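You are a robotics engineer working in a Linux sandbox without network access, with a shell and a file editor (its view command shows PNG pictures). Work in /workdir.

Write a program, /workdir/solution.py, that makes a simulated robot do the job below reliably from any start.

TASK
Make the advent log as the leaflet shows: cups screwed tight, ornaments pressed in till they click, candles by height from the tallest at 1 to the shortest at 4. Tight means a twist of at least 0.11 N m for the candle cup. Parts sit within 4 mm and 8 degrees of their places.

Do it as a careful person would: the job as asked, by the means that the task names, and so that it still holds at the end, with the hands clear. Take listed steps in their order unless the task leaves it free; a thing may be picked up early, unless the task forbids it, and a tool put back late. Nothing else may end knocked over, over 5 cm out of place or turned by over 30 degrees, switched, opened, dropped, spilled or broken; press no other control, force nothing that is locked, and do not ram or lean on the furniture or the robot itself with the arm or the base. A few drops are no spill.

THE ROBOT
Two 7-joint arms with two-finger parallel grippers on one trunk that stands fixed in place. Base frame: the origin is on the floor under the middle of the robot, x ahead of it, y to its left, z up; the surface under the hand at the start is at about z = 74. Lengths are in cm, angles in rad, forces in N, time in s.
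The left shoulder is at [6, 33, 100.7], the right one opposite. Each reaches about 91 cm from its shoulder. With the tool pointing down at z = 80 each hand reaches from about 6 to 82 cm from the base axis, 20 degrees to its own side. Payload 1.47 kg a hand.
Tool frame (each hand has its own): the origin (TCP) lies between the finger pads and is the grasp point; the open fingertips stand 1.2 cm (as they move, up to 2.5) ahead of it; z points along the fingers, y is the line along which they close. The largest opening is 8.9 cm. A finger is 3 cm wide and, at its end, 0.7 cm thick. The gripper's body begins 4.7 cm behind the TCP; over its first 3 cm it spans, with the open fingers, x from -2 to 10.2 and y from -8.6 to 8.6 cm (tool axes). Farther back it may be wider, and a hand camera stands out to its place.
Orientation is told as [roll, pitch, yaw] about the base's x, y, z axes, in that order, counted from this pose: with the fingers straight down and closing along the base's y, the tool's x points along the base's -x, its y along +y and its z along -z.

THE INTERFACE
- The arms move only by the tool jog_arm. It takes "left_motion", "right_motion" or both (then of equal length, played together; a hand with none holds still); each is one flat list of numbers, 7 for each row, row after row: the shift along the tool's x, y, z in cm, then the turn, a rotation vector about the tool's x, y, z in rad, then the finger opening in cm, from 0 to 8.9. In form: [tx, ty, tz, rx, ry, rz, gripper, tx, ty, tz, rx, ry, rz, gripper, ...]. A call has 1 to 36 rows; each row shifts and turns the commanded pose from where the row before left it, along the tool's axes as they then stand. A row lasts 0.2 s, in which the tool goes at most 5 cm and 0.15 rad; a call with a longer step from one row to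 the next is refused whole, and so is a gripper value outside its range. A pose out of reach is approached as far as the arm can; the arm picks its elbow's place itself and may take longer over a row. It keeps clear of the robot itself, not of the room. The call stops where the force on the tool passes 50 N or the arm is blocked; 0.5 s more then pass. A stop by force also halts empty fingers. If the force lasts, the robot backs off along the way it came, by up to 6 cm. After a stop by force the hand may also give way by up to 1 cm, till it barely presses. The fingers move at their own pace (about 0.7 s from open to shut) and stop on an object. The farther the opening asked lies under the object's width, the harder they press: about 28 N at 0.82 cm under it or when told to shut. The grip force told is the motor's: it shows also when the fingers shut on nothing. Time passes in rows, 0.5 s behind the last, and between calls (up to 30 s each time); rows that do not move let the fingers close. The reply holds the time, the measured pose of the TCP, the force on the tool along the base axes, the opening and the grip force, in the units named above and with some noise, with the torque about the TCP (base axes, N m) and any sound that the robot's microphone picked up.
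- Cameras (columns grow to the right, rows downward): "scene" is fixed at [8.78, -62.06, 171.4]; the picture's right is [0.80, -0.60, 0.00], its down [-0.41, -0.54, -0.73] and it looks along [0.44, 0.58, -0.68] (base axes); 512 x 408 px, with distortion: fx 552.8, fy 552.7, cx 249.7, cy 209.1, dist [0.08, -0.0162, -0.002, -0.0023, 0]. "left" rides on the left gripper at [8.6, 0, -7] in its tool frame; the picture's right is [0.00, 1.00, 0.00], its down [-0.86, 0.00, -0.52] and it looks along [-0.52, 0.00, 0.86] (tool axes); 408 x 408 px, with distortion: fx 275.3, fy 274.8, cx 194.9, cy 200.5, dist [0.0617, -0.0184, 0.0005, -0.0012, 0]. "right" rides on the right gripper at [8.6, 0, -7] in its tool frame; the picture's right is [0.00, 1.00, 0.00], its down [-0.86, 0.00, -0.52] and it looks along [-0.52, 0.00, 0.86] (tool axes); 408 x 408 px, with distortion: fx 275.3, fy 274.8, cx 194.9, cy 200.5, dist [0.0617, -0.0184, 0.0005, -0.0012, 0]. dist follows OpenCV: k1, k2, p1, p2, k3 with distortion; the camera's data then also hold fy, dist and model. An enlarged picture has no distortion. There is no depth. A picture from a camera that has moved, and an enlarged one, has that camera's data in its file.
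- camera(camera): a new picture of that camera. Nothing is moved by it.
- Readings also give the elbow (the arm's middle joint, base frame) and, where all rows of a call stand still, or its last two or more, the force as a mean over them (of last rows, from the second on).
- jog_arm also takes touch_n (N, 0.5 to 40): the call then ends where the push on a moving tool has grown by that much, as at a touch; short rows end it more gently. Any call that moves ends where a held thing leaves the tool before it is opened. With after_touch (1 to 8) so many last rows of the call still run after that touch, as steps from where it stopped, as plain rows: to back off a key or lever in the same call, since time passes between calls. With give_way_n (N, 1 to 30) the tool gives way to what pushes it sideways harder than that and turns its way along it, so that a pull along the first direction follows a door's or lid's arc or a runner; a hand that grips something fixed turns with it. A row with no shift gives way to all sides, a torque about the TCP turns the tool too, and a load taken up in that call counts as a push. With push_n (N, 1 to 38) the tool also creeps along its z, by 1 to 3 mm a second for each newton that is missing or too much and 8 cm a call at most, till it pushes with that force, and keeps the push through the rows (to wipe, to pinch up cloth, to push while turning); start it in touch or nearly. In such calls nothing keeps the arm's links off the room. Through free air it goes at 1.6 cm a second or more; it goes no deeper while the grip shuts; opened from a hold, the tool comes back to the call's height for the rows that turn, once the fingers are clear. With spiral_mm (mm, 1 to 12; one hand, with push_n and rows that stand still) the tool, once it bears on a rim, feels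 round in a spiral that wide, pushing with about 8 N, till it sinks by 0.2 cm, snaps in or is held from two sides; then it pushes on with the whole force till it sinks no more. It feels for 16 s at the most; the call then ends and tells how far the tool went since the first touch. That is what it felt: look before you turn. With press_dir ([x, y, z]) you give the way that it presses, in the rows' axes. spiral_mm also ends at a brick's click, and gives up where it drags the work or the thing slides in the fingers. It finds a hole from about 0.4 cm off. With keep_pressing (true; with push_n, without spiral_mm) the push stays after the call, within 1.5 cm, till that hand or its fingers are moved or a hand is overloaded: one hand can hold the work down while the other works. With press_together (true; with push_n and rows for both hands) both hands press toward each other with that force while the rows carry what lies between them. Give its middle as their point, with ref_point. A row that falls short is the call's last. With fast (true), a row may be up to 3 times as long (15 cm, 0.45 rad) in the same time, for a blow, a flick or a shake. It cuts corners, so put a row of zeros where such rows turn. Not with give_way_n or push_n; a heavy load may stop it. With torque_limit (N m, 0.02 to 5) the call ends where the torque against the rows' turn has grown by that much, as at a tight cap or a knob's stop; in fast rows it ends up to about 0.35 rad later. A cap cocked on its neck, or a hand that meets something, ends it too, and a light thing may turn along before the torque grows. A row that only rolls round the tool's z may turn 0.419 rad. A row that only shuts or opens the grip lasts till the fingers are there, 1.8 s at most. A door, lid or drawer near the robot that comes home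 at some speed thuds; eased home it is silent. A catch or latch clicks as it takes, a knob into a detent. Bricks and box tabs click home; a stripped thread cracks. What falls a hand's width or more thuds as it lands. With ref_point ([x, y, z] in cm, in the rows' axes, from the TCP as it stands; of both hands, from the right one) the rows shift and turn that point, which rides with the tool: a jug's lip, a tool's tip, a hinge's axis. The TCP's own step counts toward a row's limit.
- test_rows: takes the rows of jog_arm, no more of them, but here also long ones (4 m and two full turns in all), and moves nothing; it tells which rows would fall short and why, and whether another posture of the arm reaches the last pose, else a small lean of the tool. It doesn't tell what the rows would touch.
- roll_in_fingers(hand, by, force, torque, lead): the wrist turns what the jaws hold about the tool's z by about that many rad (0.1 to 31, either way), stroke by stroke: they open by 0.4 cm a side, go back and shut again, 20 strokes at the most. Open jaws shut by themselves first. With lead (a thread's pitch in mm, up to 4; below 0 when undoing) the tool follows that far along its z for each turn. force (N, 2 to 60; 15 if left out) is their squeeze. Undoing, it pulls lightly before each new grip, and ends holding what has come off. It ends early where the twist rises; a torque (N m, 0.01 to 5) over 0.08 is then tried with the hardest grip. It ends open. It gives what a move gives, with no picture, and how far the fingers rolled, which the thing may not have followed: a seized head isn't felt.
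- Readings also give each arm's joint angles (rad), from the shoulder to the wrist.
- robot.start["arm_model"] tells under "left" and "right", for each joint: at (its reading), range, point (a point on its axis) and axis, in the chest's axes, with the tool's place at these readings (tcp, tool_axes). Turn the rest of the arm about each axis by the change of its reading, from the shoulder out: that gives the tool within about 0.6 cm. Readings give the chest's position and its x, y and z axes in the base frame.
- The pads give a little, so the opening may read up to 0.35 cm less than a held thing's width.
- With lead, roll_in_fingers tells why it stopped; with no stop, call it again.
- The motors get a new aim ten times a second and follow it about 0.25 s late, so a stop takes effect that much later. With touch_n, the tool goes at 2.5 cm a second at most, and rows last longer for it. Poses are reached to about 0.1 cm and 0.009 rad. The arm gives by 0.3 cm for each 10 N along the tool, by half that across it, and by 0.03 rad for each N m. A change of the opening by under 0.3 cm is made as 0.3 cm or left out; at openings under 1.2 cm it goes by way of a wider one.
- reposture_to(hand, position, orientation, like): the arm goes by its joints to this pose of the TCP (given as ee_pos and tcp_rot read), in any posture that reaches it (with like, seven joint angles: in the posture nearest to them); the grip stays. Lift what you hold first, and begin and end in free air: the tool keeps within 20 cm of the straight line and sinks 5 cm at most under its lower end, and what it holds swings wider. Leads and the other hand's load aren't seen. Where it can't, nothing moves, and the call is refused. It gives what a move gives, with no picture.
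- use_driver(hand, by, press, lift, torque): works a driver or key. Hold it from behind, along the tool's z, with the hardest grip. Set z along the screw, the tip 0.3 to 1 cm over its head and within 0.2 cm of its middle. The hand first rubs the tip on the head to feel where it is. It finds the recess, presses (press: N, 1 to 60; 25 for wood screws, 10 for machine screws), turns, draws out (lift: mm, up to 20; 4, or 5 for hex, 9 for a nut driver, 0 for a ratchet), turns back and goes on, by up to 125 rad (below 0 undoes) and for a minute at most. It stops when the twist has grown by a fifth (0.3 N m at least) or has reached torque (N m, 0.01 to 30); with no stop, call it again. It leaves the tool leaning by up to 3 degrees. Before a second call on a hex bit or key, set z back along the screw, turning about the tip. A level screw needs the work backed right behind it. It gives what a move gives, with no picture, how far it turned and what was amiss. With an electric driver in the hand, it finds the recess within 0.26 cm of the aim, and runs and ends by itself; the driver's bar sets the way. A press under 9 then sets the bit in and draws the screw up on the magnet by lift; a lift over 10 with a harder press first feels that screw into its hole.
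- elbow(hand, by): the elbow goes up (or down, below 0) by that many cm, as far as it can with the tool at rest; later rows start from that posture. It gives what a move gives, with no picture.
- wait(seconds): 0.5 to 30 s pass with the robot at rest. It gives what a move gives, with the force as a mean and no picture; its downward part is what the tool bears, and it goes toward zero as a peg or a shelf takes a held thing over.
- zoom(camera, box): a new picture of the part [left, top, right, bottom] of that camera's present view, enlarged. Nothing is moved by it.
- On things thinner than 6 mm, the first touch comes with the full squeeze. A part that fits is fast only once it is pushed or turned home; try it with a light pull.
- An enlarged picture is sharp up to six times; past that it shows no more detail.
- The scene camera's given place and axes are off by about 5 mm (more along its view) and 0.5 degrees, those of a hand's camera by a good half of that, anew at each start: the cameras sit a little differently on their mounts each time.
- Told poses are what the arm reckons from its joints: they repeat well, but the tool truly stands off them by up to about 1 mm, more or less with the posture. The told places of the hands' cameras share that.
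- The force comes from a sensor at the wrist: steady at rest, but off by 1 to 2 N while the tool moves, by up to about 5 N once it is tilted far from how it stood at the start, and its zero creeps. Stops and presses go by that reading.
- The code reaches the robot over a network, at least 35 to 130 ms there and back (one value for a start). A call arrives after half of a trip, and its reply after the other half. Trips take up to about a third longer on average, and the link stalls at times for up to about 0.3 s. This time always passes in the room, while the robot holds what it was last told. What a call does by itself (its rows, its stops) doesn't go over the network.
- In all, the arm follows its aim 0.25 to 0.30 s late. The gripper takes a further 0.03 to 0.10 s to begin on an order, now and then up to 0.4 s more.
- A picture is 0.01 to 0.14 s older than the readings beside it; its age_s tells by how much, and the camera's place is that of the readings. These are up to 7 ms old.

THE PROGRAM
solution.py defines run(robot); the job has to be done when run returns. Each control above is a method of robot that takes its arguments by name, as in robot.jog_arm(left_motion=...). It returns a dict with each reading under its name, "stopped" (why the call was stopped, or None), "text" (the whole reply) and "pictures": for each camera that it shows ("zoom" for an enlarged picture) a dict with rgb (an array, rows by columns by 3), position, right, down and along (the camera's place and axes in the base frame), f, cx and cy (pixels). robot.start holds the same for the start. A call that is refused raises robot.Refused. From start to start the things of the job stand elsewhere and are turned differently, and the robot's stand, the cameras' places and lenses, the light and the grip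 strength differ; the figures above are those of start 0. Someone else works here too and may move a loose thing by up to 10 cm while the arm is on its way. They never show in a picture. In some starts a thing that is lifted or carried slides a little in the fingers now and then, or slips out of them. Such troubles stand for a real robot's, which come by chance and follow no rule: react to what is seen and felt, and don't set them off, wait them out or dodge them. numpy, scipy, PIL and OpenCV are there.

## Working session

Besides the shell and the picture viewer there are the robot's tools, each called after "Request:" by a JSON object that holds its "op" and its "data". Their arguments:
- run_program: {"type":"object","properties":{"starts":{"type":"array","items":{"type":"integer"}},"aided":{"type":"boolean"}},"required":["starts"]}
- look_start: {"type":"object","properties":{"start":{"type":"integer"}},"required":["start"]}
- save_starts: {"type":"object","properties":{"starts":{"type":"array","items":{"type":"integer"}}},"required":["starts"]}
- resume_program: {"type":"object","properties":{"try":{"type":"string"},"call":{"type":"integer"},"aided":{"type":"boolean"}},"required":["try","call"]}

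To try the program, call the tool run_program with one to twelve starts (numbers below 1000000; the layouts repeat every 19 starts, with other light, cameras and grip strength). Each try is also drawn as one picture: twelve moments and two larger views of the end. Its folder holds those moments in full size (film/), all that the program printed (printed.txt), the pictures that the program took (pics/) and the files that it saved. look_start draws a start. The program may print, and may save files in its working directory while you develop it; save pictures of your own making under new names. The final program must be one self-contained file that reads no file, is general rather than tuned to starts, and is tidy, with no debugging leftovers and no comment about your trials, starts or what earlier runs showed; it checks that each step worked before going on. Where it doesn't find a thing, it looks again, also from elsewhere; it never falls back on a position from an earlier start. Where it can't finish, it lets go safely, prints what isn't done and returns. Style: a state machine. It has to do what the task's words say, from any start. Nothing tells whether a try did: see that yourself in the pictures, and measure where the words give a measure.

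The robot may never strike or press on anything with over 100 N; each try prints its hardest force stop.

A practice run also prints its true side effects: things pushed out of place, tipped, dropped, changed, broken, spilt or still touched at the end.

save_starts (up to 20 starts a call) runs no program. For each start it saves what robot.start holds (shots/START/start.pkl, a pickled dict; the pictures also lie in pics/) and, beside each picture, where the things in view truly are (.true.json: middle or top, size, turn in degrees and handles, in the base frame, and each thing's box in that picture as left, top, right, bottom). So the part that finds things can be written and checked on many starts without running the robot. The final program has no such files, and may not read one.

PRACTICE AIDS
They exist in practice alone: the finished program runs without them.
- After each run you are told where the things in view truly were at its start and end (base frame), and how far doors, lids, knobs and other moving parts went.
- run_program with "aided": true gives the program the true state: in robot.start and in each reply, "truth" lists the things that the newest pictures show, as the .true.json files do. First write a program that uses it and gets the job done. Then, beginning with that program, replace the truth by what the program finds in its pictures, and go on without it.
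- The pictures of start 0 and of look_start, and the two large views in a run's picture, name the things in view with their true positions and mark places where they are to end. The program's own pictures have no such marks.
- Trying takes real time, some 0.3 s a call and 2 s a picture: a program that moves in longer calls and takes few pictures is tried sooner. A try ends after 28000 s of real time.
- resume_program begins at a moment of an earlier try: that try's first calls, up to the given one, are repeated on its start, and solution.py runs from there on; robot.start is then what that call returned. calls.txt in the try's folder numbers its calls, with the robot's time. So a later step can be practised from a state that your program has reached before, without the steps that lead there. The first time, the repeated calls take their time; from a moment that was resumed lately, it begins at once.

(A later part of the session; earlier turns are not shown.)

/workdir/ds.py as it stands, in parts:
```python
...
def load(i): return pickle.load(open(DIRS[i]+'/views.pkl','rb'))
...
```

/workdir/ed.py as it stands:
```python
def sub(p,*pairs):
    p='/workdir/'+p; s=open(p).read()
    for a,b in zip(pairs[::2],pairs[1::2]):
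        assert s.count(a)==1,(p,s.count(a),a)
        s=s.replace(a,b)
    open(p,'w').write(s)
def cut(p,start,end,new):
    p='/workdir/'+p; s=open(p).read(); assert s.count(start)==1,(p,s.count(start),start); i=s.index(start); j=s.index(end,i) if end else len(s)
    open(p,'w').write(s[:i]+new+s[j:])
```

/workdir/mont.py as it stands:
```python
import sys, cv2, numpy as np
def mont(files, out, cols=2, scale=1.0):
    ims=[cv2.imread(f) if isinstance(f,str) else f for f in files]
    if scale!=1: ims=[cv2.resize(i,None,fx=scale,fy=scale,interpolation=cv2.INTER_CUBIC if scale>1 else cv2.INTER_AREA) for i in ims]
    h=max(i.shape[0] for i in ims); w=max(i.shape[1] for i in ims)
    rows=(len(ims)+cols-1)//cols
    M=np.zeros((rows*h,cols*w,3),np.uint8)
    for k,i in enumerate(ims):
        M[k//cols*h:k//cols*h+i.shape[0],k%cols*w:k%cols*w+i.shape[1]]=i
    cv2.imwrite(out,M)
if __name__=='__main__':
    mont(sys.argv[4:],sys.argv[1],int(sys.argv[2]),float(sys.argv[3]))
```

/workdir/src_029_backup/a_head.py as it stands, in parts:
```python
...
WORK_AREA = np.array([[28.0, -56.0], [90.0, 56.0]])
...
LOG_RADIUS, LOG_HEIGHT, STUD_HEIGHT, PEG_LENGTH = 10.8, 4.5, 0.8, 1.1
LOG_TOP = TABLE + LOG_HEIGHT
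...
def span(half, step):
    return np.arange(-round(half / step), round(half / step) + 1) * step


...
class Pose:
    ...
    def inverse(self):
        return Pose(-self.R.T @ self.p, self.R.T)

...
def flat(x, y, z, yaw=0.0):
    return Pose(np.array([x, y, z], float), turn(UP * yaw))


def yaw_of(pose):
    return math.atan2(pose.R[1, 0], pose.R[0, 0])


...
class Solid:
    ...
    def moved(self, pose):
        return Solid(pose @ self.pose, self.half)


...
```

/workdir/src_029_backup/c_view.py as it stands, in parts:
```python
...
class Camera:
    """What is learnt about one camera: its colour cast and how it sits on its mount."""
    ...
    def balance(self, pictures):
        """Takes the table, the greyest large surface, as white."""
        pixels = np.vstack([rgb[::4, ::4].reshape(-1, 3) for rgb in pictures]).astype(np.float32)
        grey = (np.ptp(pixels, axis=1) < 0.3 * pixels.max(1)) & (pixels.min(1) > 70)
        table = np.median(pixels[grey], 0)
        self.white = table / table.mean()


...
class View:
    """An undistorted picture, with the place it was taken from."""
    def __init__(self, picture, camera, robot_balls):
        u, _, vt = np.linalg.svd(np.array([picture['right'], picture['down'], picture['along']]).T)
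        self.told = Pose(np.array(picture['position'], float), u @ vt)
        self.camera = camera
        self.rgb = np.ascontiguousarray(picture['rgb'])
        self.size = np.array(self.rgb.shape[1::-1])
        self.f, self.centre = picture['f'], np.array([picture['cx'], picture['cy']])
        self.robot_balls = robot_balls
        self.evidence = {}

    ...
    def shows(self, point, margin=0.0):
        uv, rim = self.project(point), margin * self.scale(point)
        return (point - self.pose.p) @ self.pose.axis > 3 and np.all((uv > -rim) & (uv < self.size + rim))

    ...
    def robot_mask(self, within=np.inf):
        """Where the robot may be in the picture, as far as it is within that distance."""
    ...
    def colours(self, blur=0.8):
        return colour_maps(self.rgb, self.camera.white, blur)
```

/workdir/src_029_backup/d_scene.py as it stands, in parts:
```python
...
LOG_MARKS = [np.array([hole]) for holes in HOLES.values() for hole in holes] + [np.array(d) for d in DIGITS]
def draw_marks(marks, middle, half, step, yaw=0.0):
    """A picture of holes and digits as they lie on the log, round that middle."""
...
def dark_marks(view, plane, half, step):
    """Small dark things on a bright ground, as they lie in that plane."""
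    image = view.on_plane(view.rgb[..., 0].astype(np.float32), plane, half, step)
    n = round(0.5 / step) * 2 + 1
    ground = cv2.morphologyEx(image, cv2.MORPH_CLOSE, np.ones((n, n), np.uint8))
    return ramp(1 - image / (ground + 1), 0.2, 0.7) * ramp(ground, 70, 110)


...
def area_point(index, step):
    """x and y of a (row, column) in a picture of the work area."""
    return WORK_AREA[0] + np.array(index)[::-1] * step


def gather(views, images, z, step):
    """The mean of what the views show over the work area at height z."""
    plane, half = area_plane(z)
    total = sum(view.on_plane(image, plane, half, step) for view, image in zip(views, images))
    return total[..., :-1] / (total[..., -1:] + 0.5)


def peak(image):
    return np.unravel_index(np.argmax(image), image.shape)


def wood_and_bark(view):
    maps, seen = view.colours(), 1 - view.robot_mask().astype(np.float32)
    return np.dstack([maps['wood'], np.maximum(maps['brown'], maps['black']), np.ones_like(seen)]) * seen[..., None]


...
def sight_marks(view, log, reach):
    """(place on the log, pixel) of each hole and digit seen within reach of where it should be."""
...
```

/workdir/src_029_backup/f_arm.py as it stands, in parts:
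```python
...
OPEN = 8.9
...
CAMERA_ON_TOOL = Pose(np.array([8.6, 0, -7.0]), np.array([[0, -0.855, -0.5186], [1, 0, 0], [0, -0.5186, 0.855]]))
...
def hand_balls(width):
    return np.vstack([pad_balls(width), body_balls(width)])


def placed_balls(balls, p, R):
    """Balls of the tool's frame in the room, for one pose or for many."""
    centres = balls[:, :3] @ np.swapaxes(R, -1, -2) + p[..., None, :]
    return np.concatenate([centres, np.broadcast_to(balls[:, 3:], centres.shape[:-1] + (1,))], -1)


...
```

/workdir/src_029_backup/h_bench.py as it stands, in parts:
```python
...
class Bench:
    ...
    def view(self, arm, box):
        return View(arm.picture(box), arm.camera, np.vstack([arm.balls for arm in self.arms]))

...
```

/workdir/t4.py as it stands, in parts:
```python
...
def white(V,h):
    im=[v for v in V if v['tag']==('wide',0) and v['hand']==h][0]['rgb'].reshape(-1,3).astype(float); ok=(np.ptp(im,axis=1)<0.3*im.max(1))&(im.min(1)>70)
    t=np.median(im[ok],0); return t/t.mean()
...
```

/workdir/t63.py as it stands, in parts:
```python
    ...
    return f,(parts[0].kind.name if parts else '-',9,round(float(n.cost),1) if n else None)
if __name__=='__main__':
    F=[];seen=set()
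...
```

```bash
cd /workdir
mkdir -p v330 && ls runs/029_start330/pics | wc -l && for f in $(ls runs/029_start330/pics | grep zoom | head -136); do cp runs/029_start330/pics/$f v330/; done; ls v330 | grep png | head -36 | tr '\n' ' '; sed -n 1,124p src/d_scene.py; python3 - <<'E'
import glob,cv2
from mont import mont
F=sorted(glob.glob('v330/*.png'))
mont([cv2.resize(cv2.imread(F[i]),(360,360)) for i in (0,5,15,20,30,31,32,33)],'/tmp/m.png',4,1)
E
```

```text
1094
004_zoom.png 005_zoom.png 006_zoom.png 007_zoom.png 008_zoom.png 010_zoom.png 011_zoom.png 012_zoom.png 013_zoom.png 014_zoom.png 017_zoom.png 018_zoom.png 019_zoom.png 020_zoom.png 021_zoom.png 025_zoom.png 026_zoom.png 027_zoom.png 028_zoom.png 029_zoom.png 031_zoom.png 032_zoom.png 033_zoom.png 034_zoom.png 035_zoom.png 038_zoom.png 039_zoom.png 040_zoom.png 041_zoom.png 042_zoom.png 046_zoom.png 048_zoom.png 052_zoom.png 054_zoom.png 058_zoom.png 059_zoom.png 

# ---------------------------------------------------------------- finding the log, the boards and the leaflet

MARK_STEP = 0.05
LOG_MARKS = [np.array([hole]) for holes in HOLES.values() for hole in holes] + [np.array(d) for d in DIGITS]


def draw_marks(marks, middle, half, step, yaw=0.0):
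    """A picture of holes and digits as they lie on the log, round that middle."""
    n = round(half / step)
    image = np.zeros((2 * n + 1, 2 * n + 1), np.uint8)
    for mark in marks:
        points = np.round((((mark - middle) @ turn(UP * yaw)[:2, :2].T) / step + n) * 16).astype(np.int32)
        if len(mark) == 1:
            cv2.circle(image, points[0].tolist(), round(0.3 / step * 16), 255, -1, cv2.LINE_AA, 4)
        else:
            cv2.polylines(image, [points], False, 255, max(1, round(0.2 / step)), cv2.LINE_AA, 4)
    return cv2.GaussianBlur(image.astype(np.float32) / 255, (0, 0), 1.2)


def dark_marks(view, plane, half, step):
    """Small dark things on a bright ground, as they lie in that plane."""
    image = view.on_plane(view.rgb[..., 0].astype(np.float32), plane, half, step)
    n = round(0.5 / step) * 2 + 1
    ground = cv2.morphologyEx(image, cv2.MORPH_CLOSE, np.ones((n, n), np.uint8))
    return ramp(1 - image / (ground + 1), 0.2, 0.7) * ramp(ground, 70, 110)


def area_plane(z):
    return flat(*WORK_AREA.mean(0), z), np.ptp(WORK_AREA, axis=0) / 2


def area_point(index, step):
    """x and y of a (row, column) in a picture of the work area."""
    return WORK_AREA[0] + np.array(index)[::-1] * step


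def gather(views, images, z, step):
    """The mean of what the views show over the work area at height z."""
    plane, half = area_plane(z)
    total = sum(view.on_plane(image, plane, half, step) for view, image in zip(views, images))
    return total[..., :-1] / (total[..., -1:] + 0.5)


def peak(image):
    return np.unravel_index(np.argmax(image), image.shape)


def wood_and_bark(view):
    maps, seen = view.colours(), 1 - view.robot_mask().astype(np.float32)
    return np.dstack([maps['wood'], np.maximum(maps['brown'], maps['black']), np.ones_like(seen)]) * seen[..., None]


def find_log(views):
    """Rough poses that the log may have: a wooden disc in a ring of bark, turned as its holes and digits tell."""
    step = 0.5
    seen = gather(views, map(wood_and_bark, views), LOG_TOP, step)
    r = np.hypot(*np.meshgrid(span(12, step), span(12, step)))
    disc, ring = (r < LOG_RADIUS - 1).astype(np.float32), (abs(r - LOG_RADIUS + 0.2) < 0.4).astype(np.float32)
    score = (cv2.filter2D(seen[..., 0], -1, disc / disc.sum(), borderType=cv2.BORDER_CONSTANT)
             + cv2.filter2D(seen[..., 1] - seen[..., 0], -1, ring / ring.sum(), borderType=cv2.BORDER_CONSTANT))
    plane, step, turns = flat(*area_point(peak(score), step), LOG_TOP), 0.1, np.radians(np.arange(0, 360, 3))
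    inside = np.hypot(*np.meshgrid(span(11.8, step), span(11.8, step))) < LOG_RADIUS - 0.8
    marks = sorted((dark_marks(view, plane, 11.8, step) * inside for view in views if view.shows(plane.p, 5)),
                   key=np.sum)[-6:]
    if score.max() < 0.4 or not marks:
        return []
    seen = cv2.GaussianBlur(np.mean(marks, 0), (0, 0), 1.5)
    fits = np.array([cv2.matchTemplate(seen, draw_marks(LOG_MARKS, 0, 9.8, step, yaw), cv2.TM_CCOEFF_NORMED)
                     for yaw in turns])
    guesses = []
    for _ in range(6):
        k, row, column = peak(fits)
        guesses.append(flat(*(plane.p[:2] + np.array([column, row]) * step - 2.0), LOG_TOP, turns[k]))
        fits[np.cos(turns - turns[k]) > 0.95] = -1
    return guesses


def sight_marks(view, log, reach):
    """(place on the log, pixel) of each hole and digit seen within reach of where it should be."""
    found = []
    for mark in LOG_MARKS:
        middle = (mark.min(0) + mark.max(0)) / 2
        plane, half = log @ flat(*middle, 0), 0.6 if len(mark) == 1 else 1.25
        if not view.shows(plane.p, -half):
            continue
        fit = cv2.matchTemplate(dark_marks(view, plane, half + reach, MARK_STEP),
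                                draw_marks([mark], middle, half, MARK_STEP), cv2.TM_CCOEFF_NORMED)
        row, column = peak(fit)
        if fit[row, column] < 0.8 or not (0 < row < len(fit) - 1 and 0 < column < len(fit) - 1):
            continue
        shift = [k + (c - a) / (2 * (2 * b - a - c) + 1e-9) for k, (a, b, c) in
                 ((column, fit[row, column - 1:column + 2]), (row, fit[row - 1:row + 2, column]))]
        found.append((np.append(middle, 0), view.project(plane([*(np.array(shift) * MARK_STEP - reach), 0]))))
    return found


def fit_log(views, log, off=1.2, play=0.0):
    """The log's exact pose, off the given one by that much at most, and how many sightings agree.

    With play, the cameras' mounts are fitted too, as ones that may be off by that much."""
    def unpack(x):
        for camera, mount, change in zip(cameras, mounts, x[3:].reshape(-1, 6)):
            camera.mount = mount @ Pose(change[:3], turn(change[3:]))
        return flat(x[0], x[1], LOG_TOP, x[2])

    def misses(x):
        pose = unpack(x)
        return np.vstack([(view.project(pose(places)) - pixels) / (view.scale(log.p) * 0.03 + 0.2)
                          for view, places, pixels in sightings])

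    cameras = list(dict.fromkeys(view.camera for view in views if play))
    mounts = [camera.mount for camera in cameras]
    x = np.r_[log.p[:2], yaw_of(log), np.zeros(6 * len(cameras))]
    start, doubt = x.copy(), np.r_[off / 3, off / 3, off / 30, np.tile([play] * 3 + [play / 60] * 3, len(cameras))]
    for reach in (off, 0.4):
        sightings = [(view, *map(np.array, zip(*found))) for view in views if (found := sight_marks(view, log, reach))]
        if not sightings:
            return log, 0
        x = least_squares(lambda x: np.r_[misses(x).ravel(), (x - start) / doubt], x, x_scale=doubt, loss='soft_l1').x
        log = unpack(x)
    return log, int(np.sum(np.linalg.norm(misses(x), axis=1) < 4))
```

View /tmp/m.png

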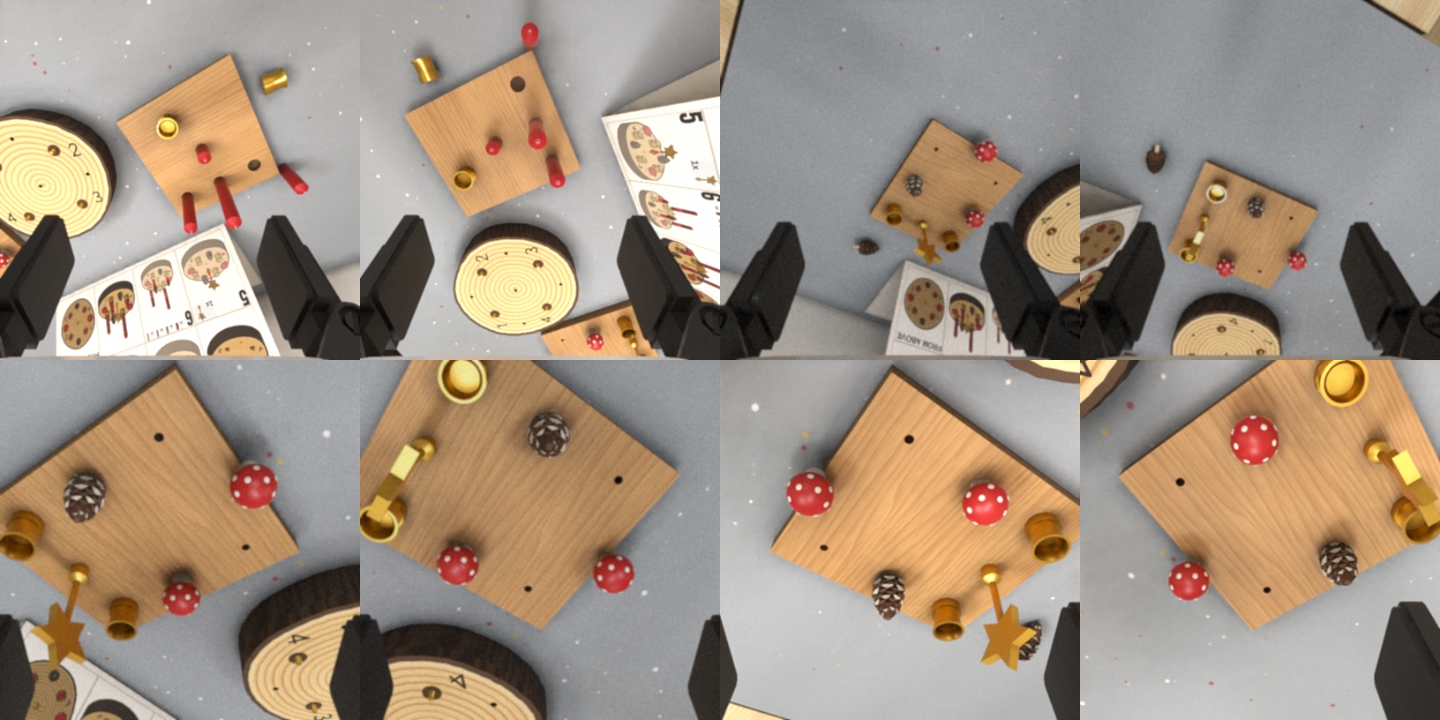

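```bash
cd /workdir && sed -n 1,105p src/c_view.py | awk '/^class Camera/,/^class View/' ; awk '/def colours/,/^$/' src/c_view.py; cat > t64.py <<'E'
from dlib import *
def views_of(F):
    cams=[Camera(),Camera()]; P=[]
    for f in F:
        pic=json.load(open(f[:-4]+'.json')); pic['rgb']=cv2.imread(f)[...,::-1].copy(); P.append(pic)
    for h in (0,1): cams[h].balance([P[15*h+k]['rgb'] for k in (0,5,10)])
    V=[]
    for i,pic in enumerate(P[:30]):
        eye=Pose(np.array(pic['position']),np.array([pic['right'],pic['down'],pic['along']]).T); T=eye@CAMERA_ON_TOOL.inverse()
        V.append(View(pic,cams[i//15],placed_balls(hand_balls(OPEN),T.p,T.R)))
    return V
def score_of(views):
    step=0.5
    seen = gather(views, map(wood_and_bark, views), LOG_TOP, step)
    r = np.hypot(*np.meshgrid(span(12, step), span(12, step)))
    disc, ring = (r < LOG_RADIUS - 1).astype(np.float32), (abs(r - LOG_RADIUS + 0.2) < 0.4).astype(np.float32)
    return (cv2.filter2D(seen[..., 0], -1, disc / disc.sum(), borderType=cv2.BORDER_CONSTANT) + cv2.filter2D(seen[..., 1] - seen[..., 0], -1, ring / ring.sum(), borderType=cv2.BORDER_CONSTANT))
if __name__=='__main__':
  for d in sorted(glob.glob('runs/029_start*')):
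    V=views_of(sorted(glob.glob(d+'/pics/0[0-9][0-9]_zoom.png'))[:30]); S=score_of(V); out=[]
    for _ in range(3):
        k=peak(S); out.append('%s %.2f'%(area_point(k,.5).round(),S[k])); cv2.circle(S,(int(k[1]),int(k[0])),24,-9,-1)
    print(d[-3:],V[0].camera.white.round(),V[15].camera.white.round(),*out)
E
python3 t64.py
```

```text
class Camera:
    """What is learnt about one camera: its colour cast and how it sits on its mount."""
    white: np.ndarray = None
    mount: Pose = field(default_factory=lambda: flat(0, 0, 0))

    def balance(self, pictures):
        """Takes the table, the greyest large surface, as white."""
        pixels = np.vstack([rgb[::4, ::4].reshape(-1, 3) for rgb in pictures]).astype(np.float32)
        grey = (np.ptp(pixels, axis=1) < 0.3 * pixels.max(1)) & (pixels.min(1) > 70)
        table = np.median(pixels[grey], 0)
        self.white = table / table.mean()


def colour_maps(rgb, white, blur):
    """How much each pixel looks like each material, from 0 to 1."""
    r, g, b = cv2.split(cv2.GaussianBlur(rgb.astype(np.float32), (0, 0), blur) / white)
    yellow, orange = (g - b) / (r + 8), (r - g) / (r + 8)
    glint = ramp(yellow - 1.6 * orange, -0.02, 0.04) * ramp(yellow, 0.13, 0.19) * ramp(r, 25, 45)
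    brass = np.maximum(ramp(yellow, 0.29, 0.37), glint)
    red = ramp(orange, 0.38, 0.52) * ramp(yellow, 0.25, 0.15)
    brown = ramp(r - 150 * orange, 110, 85) * ramp(orange, 0.1, 0.18) * ramp(orange - yellow, 0.015, 0.06) * (1 - red)
    wood = ramp(yellow, 0.11, 0.17) * ramp(r, 60, 90) * (1 - brass) * (1 - brown)
    pale = ramp(r - b, 6, 16) * ramp(yellow, 0.17, 0.11) * ramp(r, 95, 125) * ramp(orange, 0.2, 0.12)
    black = ramp(r, 65, 45) * ramp(orange, 0.17, 0.09)
    stem = ramp(yellow, 0.045, 0.075) * ramp(yellow, 0.2, 0.17) * ramp(orange, 0.2, 0.16) * ramp(r, 45, 65)
    tan = ramp(yellow, 0.14, 0.2) * ramp(r, 35, 50) * (1 - brass)
    return {'brass': brass, 'red': red, 'brown': brown, 'wood': wood, 'pale': pale, 'black': black, 'stem': stem,
            'tan': tan}


class View:
    def colours(self, blur=0.8):
        return colour_maps(self.rgb, self.camera.white, blur)
324 [1. 1. 1.] [1. 1. 1.] [60. -8.] 0.90 [ 60. -32.] 0.56 [60. 21.] 0.53
325 [1. 1. 1.] [1. 1. 1.] [62.  9.] 0.86 [ 62. -17.] 0.55 [60. 36.] 0.53
326 [1. 1. 1.] [1. 1. 1.] [58. -6.] 0.62 [59. 18.] 0.55 [ 61. -32.] 0.51
327 [1. 1. 1.] [1. 1. 1.] [62.  3.] 0.80 [ 66. -23.] 0.56 [66. 30.] 0.52
328 [1. 1. 1.] [1. 1. 1.] [60. -0.] 0.89 [ 60. -25.] 0.54 [59. 22.] 0.51
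329 [1. 1. 1.] [1. 1. 1.] [64. -8.] 0.80 [ 66. -30.] 0.50 [64. 20.] 0.45
330 [1. 1. 1.] [1. 1. 1.] [ 59. -18.] 0.49 [58. 32.] 0.48 [80. -2.] 0.29
331 [1. 1. 1.] [1. 1. 1.] [60.  2.] 0.88 [66. 29.] 0.53 [ 67. -22.] 0.51
332 [1. 1. 1.] [1. 1. 1.] [ 66. -22.] 0.55 [64. 28.] 0.55 [66.  5.] 0.43
340 [1. 1. 1.] [1. 1. 1.] [68.  3.] 1.04 [ 66. -21.] 0.51 [64. 28.] 0.51
341 [1. 1. 1.] [1. 1. 1.] [57.  0.] 1.06 [60. 22.] 0.61 [ 62. -27.] 0.53
342 [1. 1. 1.] [1. 1. 1.] [66. 32.] 0.56 [ 68. -17.] 0.54 [66.  6.] 0.51
```

```bash
cd /workdir && mkdir -p sv029 && for d in runs/029_start*; do s=${d##*start}; mkdir -p sv029/$s; for f in $(ls $d/pics | grep -E '^0[0-9][0-9]_zoom' | head -68); do cp $d/pics/$f sv029/$s/; done; done; python3 - <<'E'
from ed import *
cut('src/d_scene.py','def wood_and_bark(view):','def sight_marks(','''def wood_and_bark(view):
    """In bright light the log's top looks as yellow as brass, so that counts as wood here."""
    maps, seen = view.colours(), 1 - view.robot_mask().astype(np.float32)
    wood, bark = np.minimum(maps['wood'] + maps['brass'], 1), np.maximum(maps['brown'], maps['black'])
    return np.dstack([wood, bark, np.ones_like(seen)]) * seen[..., None]


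def disc_places(views):
    """The three places that look most like a wooden disc in a ring of bark."""
    step = 0.5
    seen = gather(views, map(wood_and_bark, views), LOG_TOP, step)
    r = np.hypot(*np.meshgrid(span(12, step), span(12, step)))
    disc, ring = (r < LOG_RADIUS - 1).astype(np.float32), (abs(r - LOG_RADIUS + 0.2) < 0.4).astype(np.float32)
    score = (cv2.filter2D(seen[..., 0], -1, disc / disc.sum(), borderType=cv2.BORDER_CONSTANT)
             + cv2.filter2D(seen[..., 1] - seen[..., 0], -1, ring / ring.sum(), borderType=cv2.BORDER_CONSTANT))
    for _ in range(3):
        row, column = peak(score)
        yield flat(*area_point((row, column), step), LOG_TOP)
        cv2.circle(score, (int(column), int(row)), round(LOG_RADIUS / step), -1, -1)


def find_log(views):
    """Rough poses that the log may have, the likeliest first, as its holes and digits tell."""
    step, turns = 0.1, np.radians(np.arange(0, 360, 3))
    patterns = [draw_marks(LOG_MARKS, 0, 9.8, step, yaw) for yaw in turns]
    inside = np.hypot(*np.meshgrid(span(11.8, step), span(11.8, step))) < LOG_RADIUS - 0.8
    guesses = []
    for plane in disc_places(views):
        marks = [dark_marks(view, plane, 11.8, step) * inside for view in views if view.shows(plane.p, 5)]
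        if not marks:
            continue
        seen = cv2.GaussianBlur(np.mean(sorted(marks, key=np.sum)[-6:], 0), (0, 0), 1.5)
        fits = np.array([cv2.matchTemplate(seen, pattern, cv2.TM_CCOEFF_NORMED) for pattern in patterns])
        for _ in range(6):
            k, row, column = peak(fits)
            guesses.append((fits.max(), flat(*(plane.p[:2] + np.array([column, row]) * step - 2.0), LOG_TOP, turns[k])))
            fits[np.cos(turns - turns[k]) > 0.95] = -1
    return [log for _, log in sorted(guesses, key=lambda guess: -guess[0])[:6]]


''')
E
cat > t65.py <<'E'
from t64 import *
def report(name,V):
    S=score_of(V); out=[]; turns=np.radians(np.arange(0,360,3)); step=.1
    pat=[draw_marks(LOG_MARKS,0,9.8,step,y) for y in turns]; inside=np.hypot(*np.meshgrid(span(11.8,step),span(11.8,step)))<LOG_RADIUS-.8
    for i,plane in enumerate(disc_places(V)):
        k=np.round((plane.p[:2]-WORK_AREA[0])/.5).astype(int)
        marks=[dark_marks(v,plane,11.8,step)*inside for v in V if v.shows(plane.p,5)]
        seen=cv2.GaussianBlur(np.mean(sorted(marks,key=np.sum)[-6:],0),(0,0),1.5)
        fit=max(cv2.matchTemplate(seen,p,cv2.TM_CCOEFF_NORMED).max() for p in pat)
        out.append('%s %.2f/%.2f'%(plane.p[:2].round().astype(int),S[k[1],k[0]],fit))
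        if i==0:
            b=gather(V,[np.dstack([v.colours()['brass'],np.ones(v.rgb.shape[:2],np.float32)]) for v in V],LOG_TOP,.5)[k[1]-12:k[1]+12,k[0]-12:k[0]+12].mean()
    g=find_log(V)[0]
    print(name,'brass %.2f'%b,*out,'->',g.p[:2].round(1),round(np.degrees(yaw_of(g))-90+180)%360-180)
if __name__=='__main__':
    for d in sorted(glob.glob('sv029/*')): report(d[-3:],views_of(sorted(glob.glob(d+'/*.png'))))
E
python3 t65.py
```

```text
324 brass 0.06 [60 -8] 0.92/0.42 [ 60 -32] 0.54/0.30 [60 21] 0.54/0.13 -> [59.8 -7.3] -90
325 brass 0.09 [62  9] 0.91/0.38 [60 36] 0.59/0.19 [ 62 -17] 0.54/0.37 -> [62.3  8.5] -93
326 brass 0.47 [59 -6] 0.99/0.26 [ 61 -32] 0.56/0.30 [59 18] 0.52/0.26 -> [ 59.  -33.5] -81
327 brass 0.32 [62  3] 1.15/0.46 [66 30] 0.57/0.20 [ 66 -22] 0.56/0.25 -> [62.3  3. ] -12
328 brass 0.19 [60 -1] 1.06/0.51 [59 22] 0.56/0.19 [ 61 -25] 0.54/0.25 -> [60.2 -0.7] -96
329 brass 0.31 [64 -8] 1.00/0.54 [ 67 -31] 0.51/0.17 [64 20] 0.50/0.27 -> [64.  -7.3] 6
330 brass 0.63 [52 10] 0.78/0.26 [ 62 -18] 0.52/0.19 [58 32] 0.50/0.12 -> [53.2  8.8] 75
331 brass 0.07 [60  2] 0.92/0.46 [66 29] 0.58/0.25 [ 66 -22] 0.54/0.20 -> [59.7  2.2] -93
332 brass 0.37 [66  5] 0.89/0.43 [64 28] 0.57/0.23 [ 68 -20] 0.54/0.29 -> [65.5  4.8] -87
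340 brass 0.03 [68  3] 1.05/0.45 [64 28] 0.56/0.23 [ 66 -21] 0.55/0.27 -> [68.6  2.9] -90
341 brass 0.05 [57  0] 1.09/0.53 [60 24] 0.64/0.29 [ 62 -27] 0.57/0.33 -> [57.2  0.4] -90
342 brass 0.45 [66  6] 0.99/0.29 [ 68 -17] 0.54/0.28 [61 32] 0.50/0.32 -> [60.6 32.2] -75
```

```bash
cd /workdir && ls && diff -r src src_029_backup; cat t65.py; cat t64.py
```

```text
__pycache__
build.sh
chk.py
dbg.py
dev.py
devlib.py
dlib.py
ds.py
e1.py
e2.py
e3.py
e60.py
e61.py
e62.py
ed.py
exp.py
final_024.py
final_029.py
hl.py
kin.py
lg.sh
lw.py
mont.py
pics
r024.txt
r025.txt
runs
sh.sh
shots
solution.py
src
src_019_backup
src_021_backup
src_023_backup
src_024_backup
src_029_backup
start0
sv.py
sv029
t1.py
t10.py
t11.py
t12.py
t13.py
t14.py
t15.py
t16.py
t17.py
t18.py
t19.py
t2.py
t20.py
t21.py
t22.py
t23.py
t24.py
t25.py
t26.py
t27.py
t28.py
t29.py
t3.py
t30.py
t31.py
t32.py
t33.py
t34.py
t35.py
t4.py
t40.py
t41.py
t42.py
t43.py
t44.py
t45.py
t46.py
t47.py
t48.py
t49.py
t5.py
t50.py
t51.py
t52.py
t53.py
t54.py
t55.py
t56.py
t57.py
t58.py
t59.py
t6.py
t60.py
t61.py
t62.py
t63.py
t64.py
t65.py
t7.py
t8.py
t9.py
unused.py
v
v330
x1.py
x2.py
x3.py
x4.py
x5.py
x6.py
diff -r src/d_scene.py src_029_backup/d_scene.py
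51d50
<     """In bright light the log's top looks as yellow as brass, so that counts as wood here."""
53,54c52
<     wood, bark = np.minimum(maps['wood'] + maps['brass'], 1), np.maximum(maps['brown'], maps['black'])
<     return np.dstack([wood, bark, np.ones_like(seen)]) * seen[..., None]
---
>     return np.dstack([maps['wood'], np.maximum(maps['brown'], maps['black']), np.ones_like(seen)]) * seen[..., None]
57,58c55,56
< def disc_places(views):
<     """The three places that look most like a wooden disc in a ring of bark."""
---
> def find_log(views):
>     """Rough poses that the log may have: a wooden disc in a ring of bark, turned as its holes and digits tell."""
65,74c63
<     for _ in range(3):
<         row, column = peak(score)
<         yield flat(*area_point((row, column), step), LOG_TOP)
<         cv2.circle(score, (int(column), int(row)), round(LOG_RADIUS / step), -1, -1)
< 
< 
< def find_log(views):
<     """Rough poses that the log may have, the likeliest first, as its holes and digits tell."""
<     step, turns = 0.1, np.radians(np.arange(0, 360, 3))
<     patterns = [draw_marks(LOG_MARKS, 0, 9.8, step, yaw) for yaw in turns]
---
>     plane, step, turns = flat(*area_point(peak(score), step), LOG_TOP), 0.1, np.radians(np.arange(0, 360, 3))
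75a65,71
>     marks = sorted((dark_marks(view, plane, 11.8, step) * inside for view in views if view.shows(plane.p, 5)),
>                    key=np.sum)[-6:]
>     if score.max() < 0.4 or not marks:
>         return []
>     seen = cv2.GaussianBlur(np.mean(marks, 0), (0, 0), 1.5)
>     fits = np.array([cv2.matchTemplate(seen, draw_marks(LOG_MARKS, 0, 9.8, step, yaw), cv2.TM_CCOEFF_NORMED)
>                      for yaw in turns])
77,87c73,77
<     for plane in disc_places(views):
<         marks = [dark_marks(view, plane, 11.8, step) * inside for view in views if view.shows(plane.p, 5)]
<         if not marks:
<             continue
<         seen = cv2.GaussianBlur(np.mean(sorted(marks, key=np.sum)[-6:], 0), (0, 0), 1.5)
<         fits = np.array([cv2.matchTemplate(seen, pattern, cv2.TM_CCOEFF_NORMED) for pattern in patterns])
<         for _ in range(6):
<             k, row, column = peak(fits)
<             guesses.append((fits.max(), flat(*(plane.p[:2] + np.array([column, row]) * step - 2.0), LOG_TOP, turns[k])))
<             fits[np.cos(turns - turns[k]) > 0.95] = -1
<     return [log for _, log in sorted(guesses, key=lambda guess: -guess[0])[:6]]
---
>     for _ in range(6):
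>         k, row, column = peak(fits)
>         guesses.append(flat(*(plane.p[:2] + np.array([column, row]) * step - 2.0), LOG_TOP, turns[k]))
>         fits[np.cos(turns - turns[k]) > 0.95] = -1
>     return guesses
from t64 import *
def report(name,V):
    S=score_of(V); out=[]; turns=np.radians(np.arange(0,360,3)); step=.1
    pat=[draw_marks(LOG_MARKS,0,9.8,step,y) for y in turns]; inside=np.hypot(*np.meshgrid(span(11.8,step),span(11.8,step)))<LOG_RADIUS-.8
    for i,plane in enumerate(disc_places(V)):
        k=np.round((plane.p[:2]-WORK_AREA[0])/.5).astype(int)
        marks=[dark_marks(v,plane,11.8,step)*inside for v in V if v.shows(plane.p,5)]
        seen=cv2.GaussianBlur(np.mean(sorted(marks,key=np.sum)[-6:],0),(0,0),1.5)
        fit=max(cv2.matchTemplate(seen,p,cv2.TM_CCOEFF_NORMED).max() for p in pat)
        out.append('%s %.2f/%.2f'%(plane.p[:2].round().astype(int),S[k[1],k[0]],fit))
        if i==0:
            b=gather(V,[np.dstack([v.colours()['brass'],np.ones(v.rgb.shape[:2],np.float32)]) for v in V],LOG_TOP,.5)[k[1]-12:k[1]+12,k[0]-12:k[0]+12].mean()
    g=find_log(V)[0]
    print(name,'brass %.2f'%b,*out,'->',g.p[:2].round(1),round(np.degrees(yaw_of(g))-90+180)%360-180)
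if __name__=='__main__':
    for d in sorted(glob.glob('sv029/*')): report(d[-3:],views_of(sorted(glob.glob(d+'/*.png'))))
from dlib import *
def views_of(F):
    cams=[Camera(),Camera()]; P=[]
    for f in F:
        pic=json.load(open(f[:-4]+'.json')); pic['rgb']=cv2.imread(f)[...,::-1].copy(); P.append(pic)
    for h in (0,1): cams[h].balance([P[15*h+k]['rgb'] for k in (0,5,10)])
    V=[]
    for i,pic in enumerate(P[:30]):
        eye=Pose(np.array(pic['position']),np.array([pic['right'],pic['down'],pic['along']]).T); T=eye@CAMERA_ON_TOOL.inverse()
        V.append(View(pic,cams[i//15],placed_balls(hand_balls(OPEN),T.p,T.R)))
    return V
def score_of(views):
    step=0.5
    seen = gather(views, map(wood_and_bark, views), LOG_TOP, step)
    r = np.hypot(*np.meshgrid(span(12, step), span(12, step)))
    disc, ring = (r < LOG_RADIUS - 1).astype(np.float32), (abs(r - LOG_RADIUS + 0.2) < 0.4).astype(np.float32)
    return (cv2.filter2D(seen[..., 0], -1, disc / disc.sum(), borderType=cv2.BORDER_CONSTANT) + cv2.filter2D(seen[..., 1] - seen[..., 0], -1, ring / ring.sum(), borderType=cv2.BORDER_CONSTANT))
if __name__=='__main__':
  for d in sorted(glob.glob('runs/029_start*')):
    V=views_of(sorted(glob.glob(d+'/pics/0[0-9][0-9]_zoom.png'))[:30]); S=score_of(V); out=[]
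    for _ in range(3):
        k=peak(S); out.append('%s %.2f'%(area_point(k,.5).round(),S[k])); cv2.circle(S,(int(k[1]),int(k[0])),24,-9,-1)
    print(d[-3:],V[0].camera.white.round(),V[15].camera.white.round(),*out)
```

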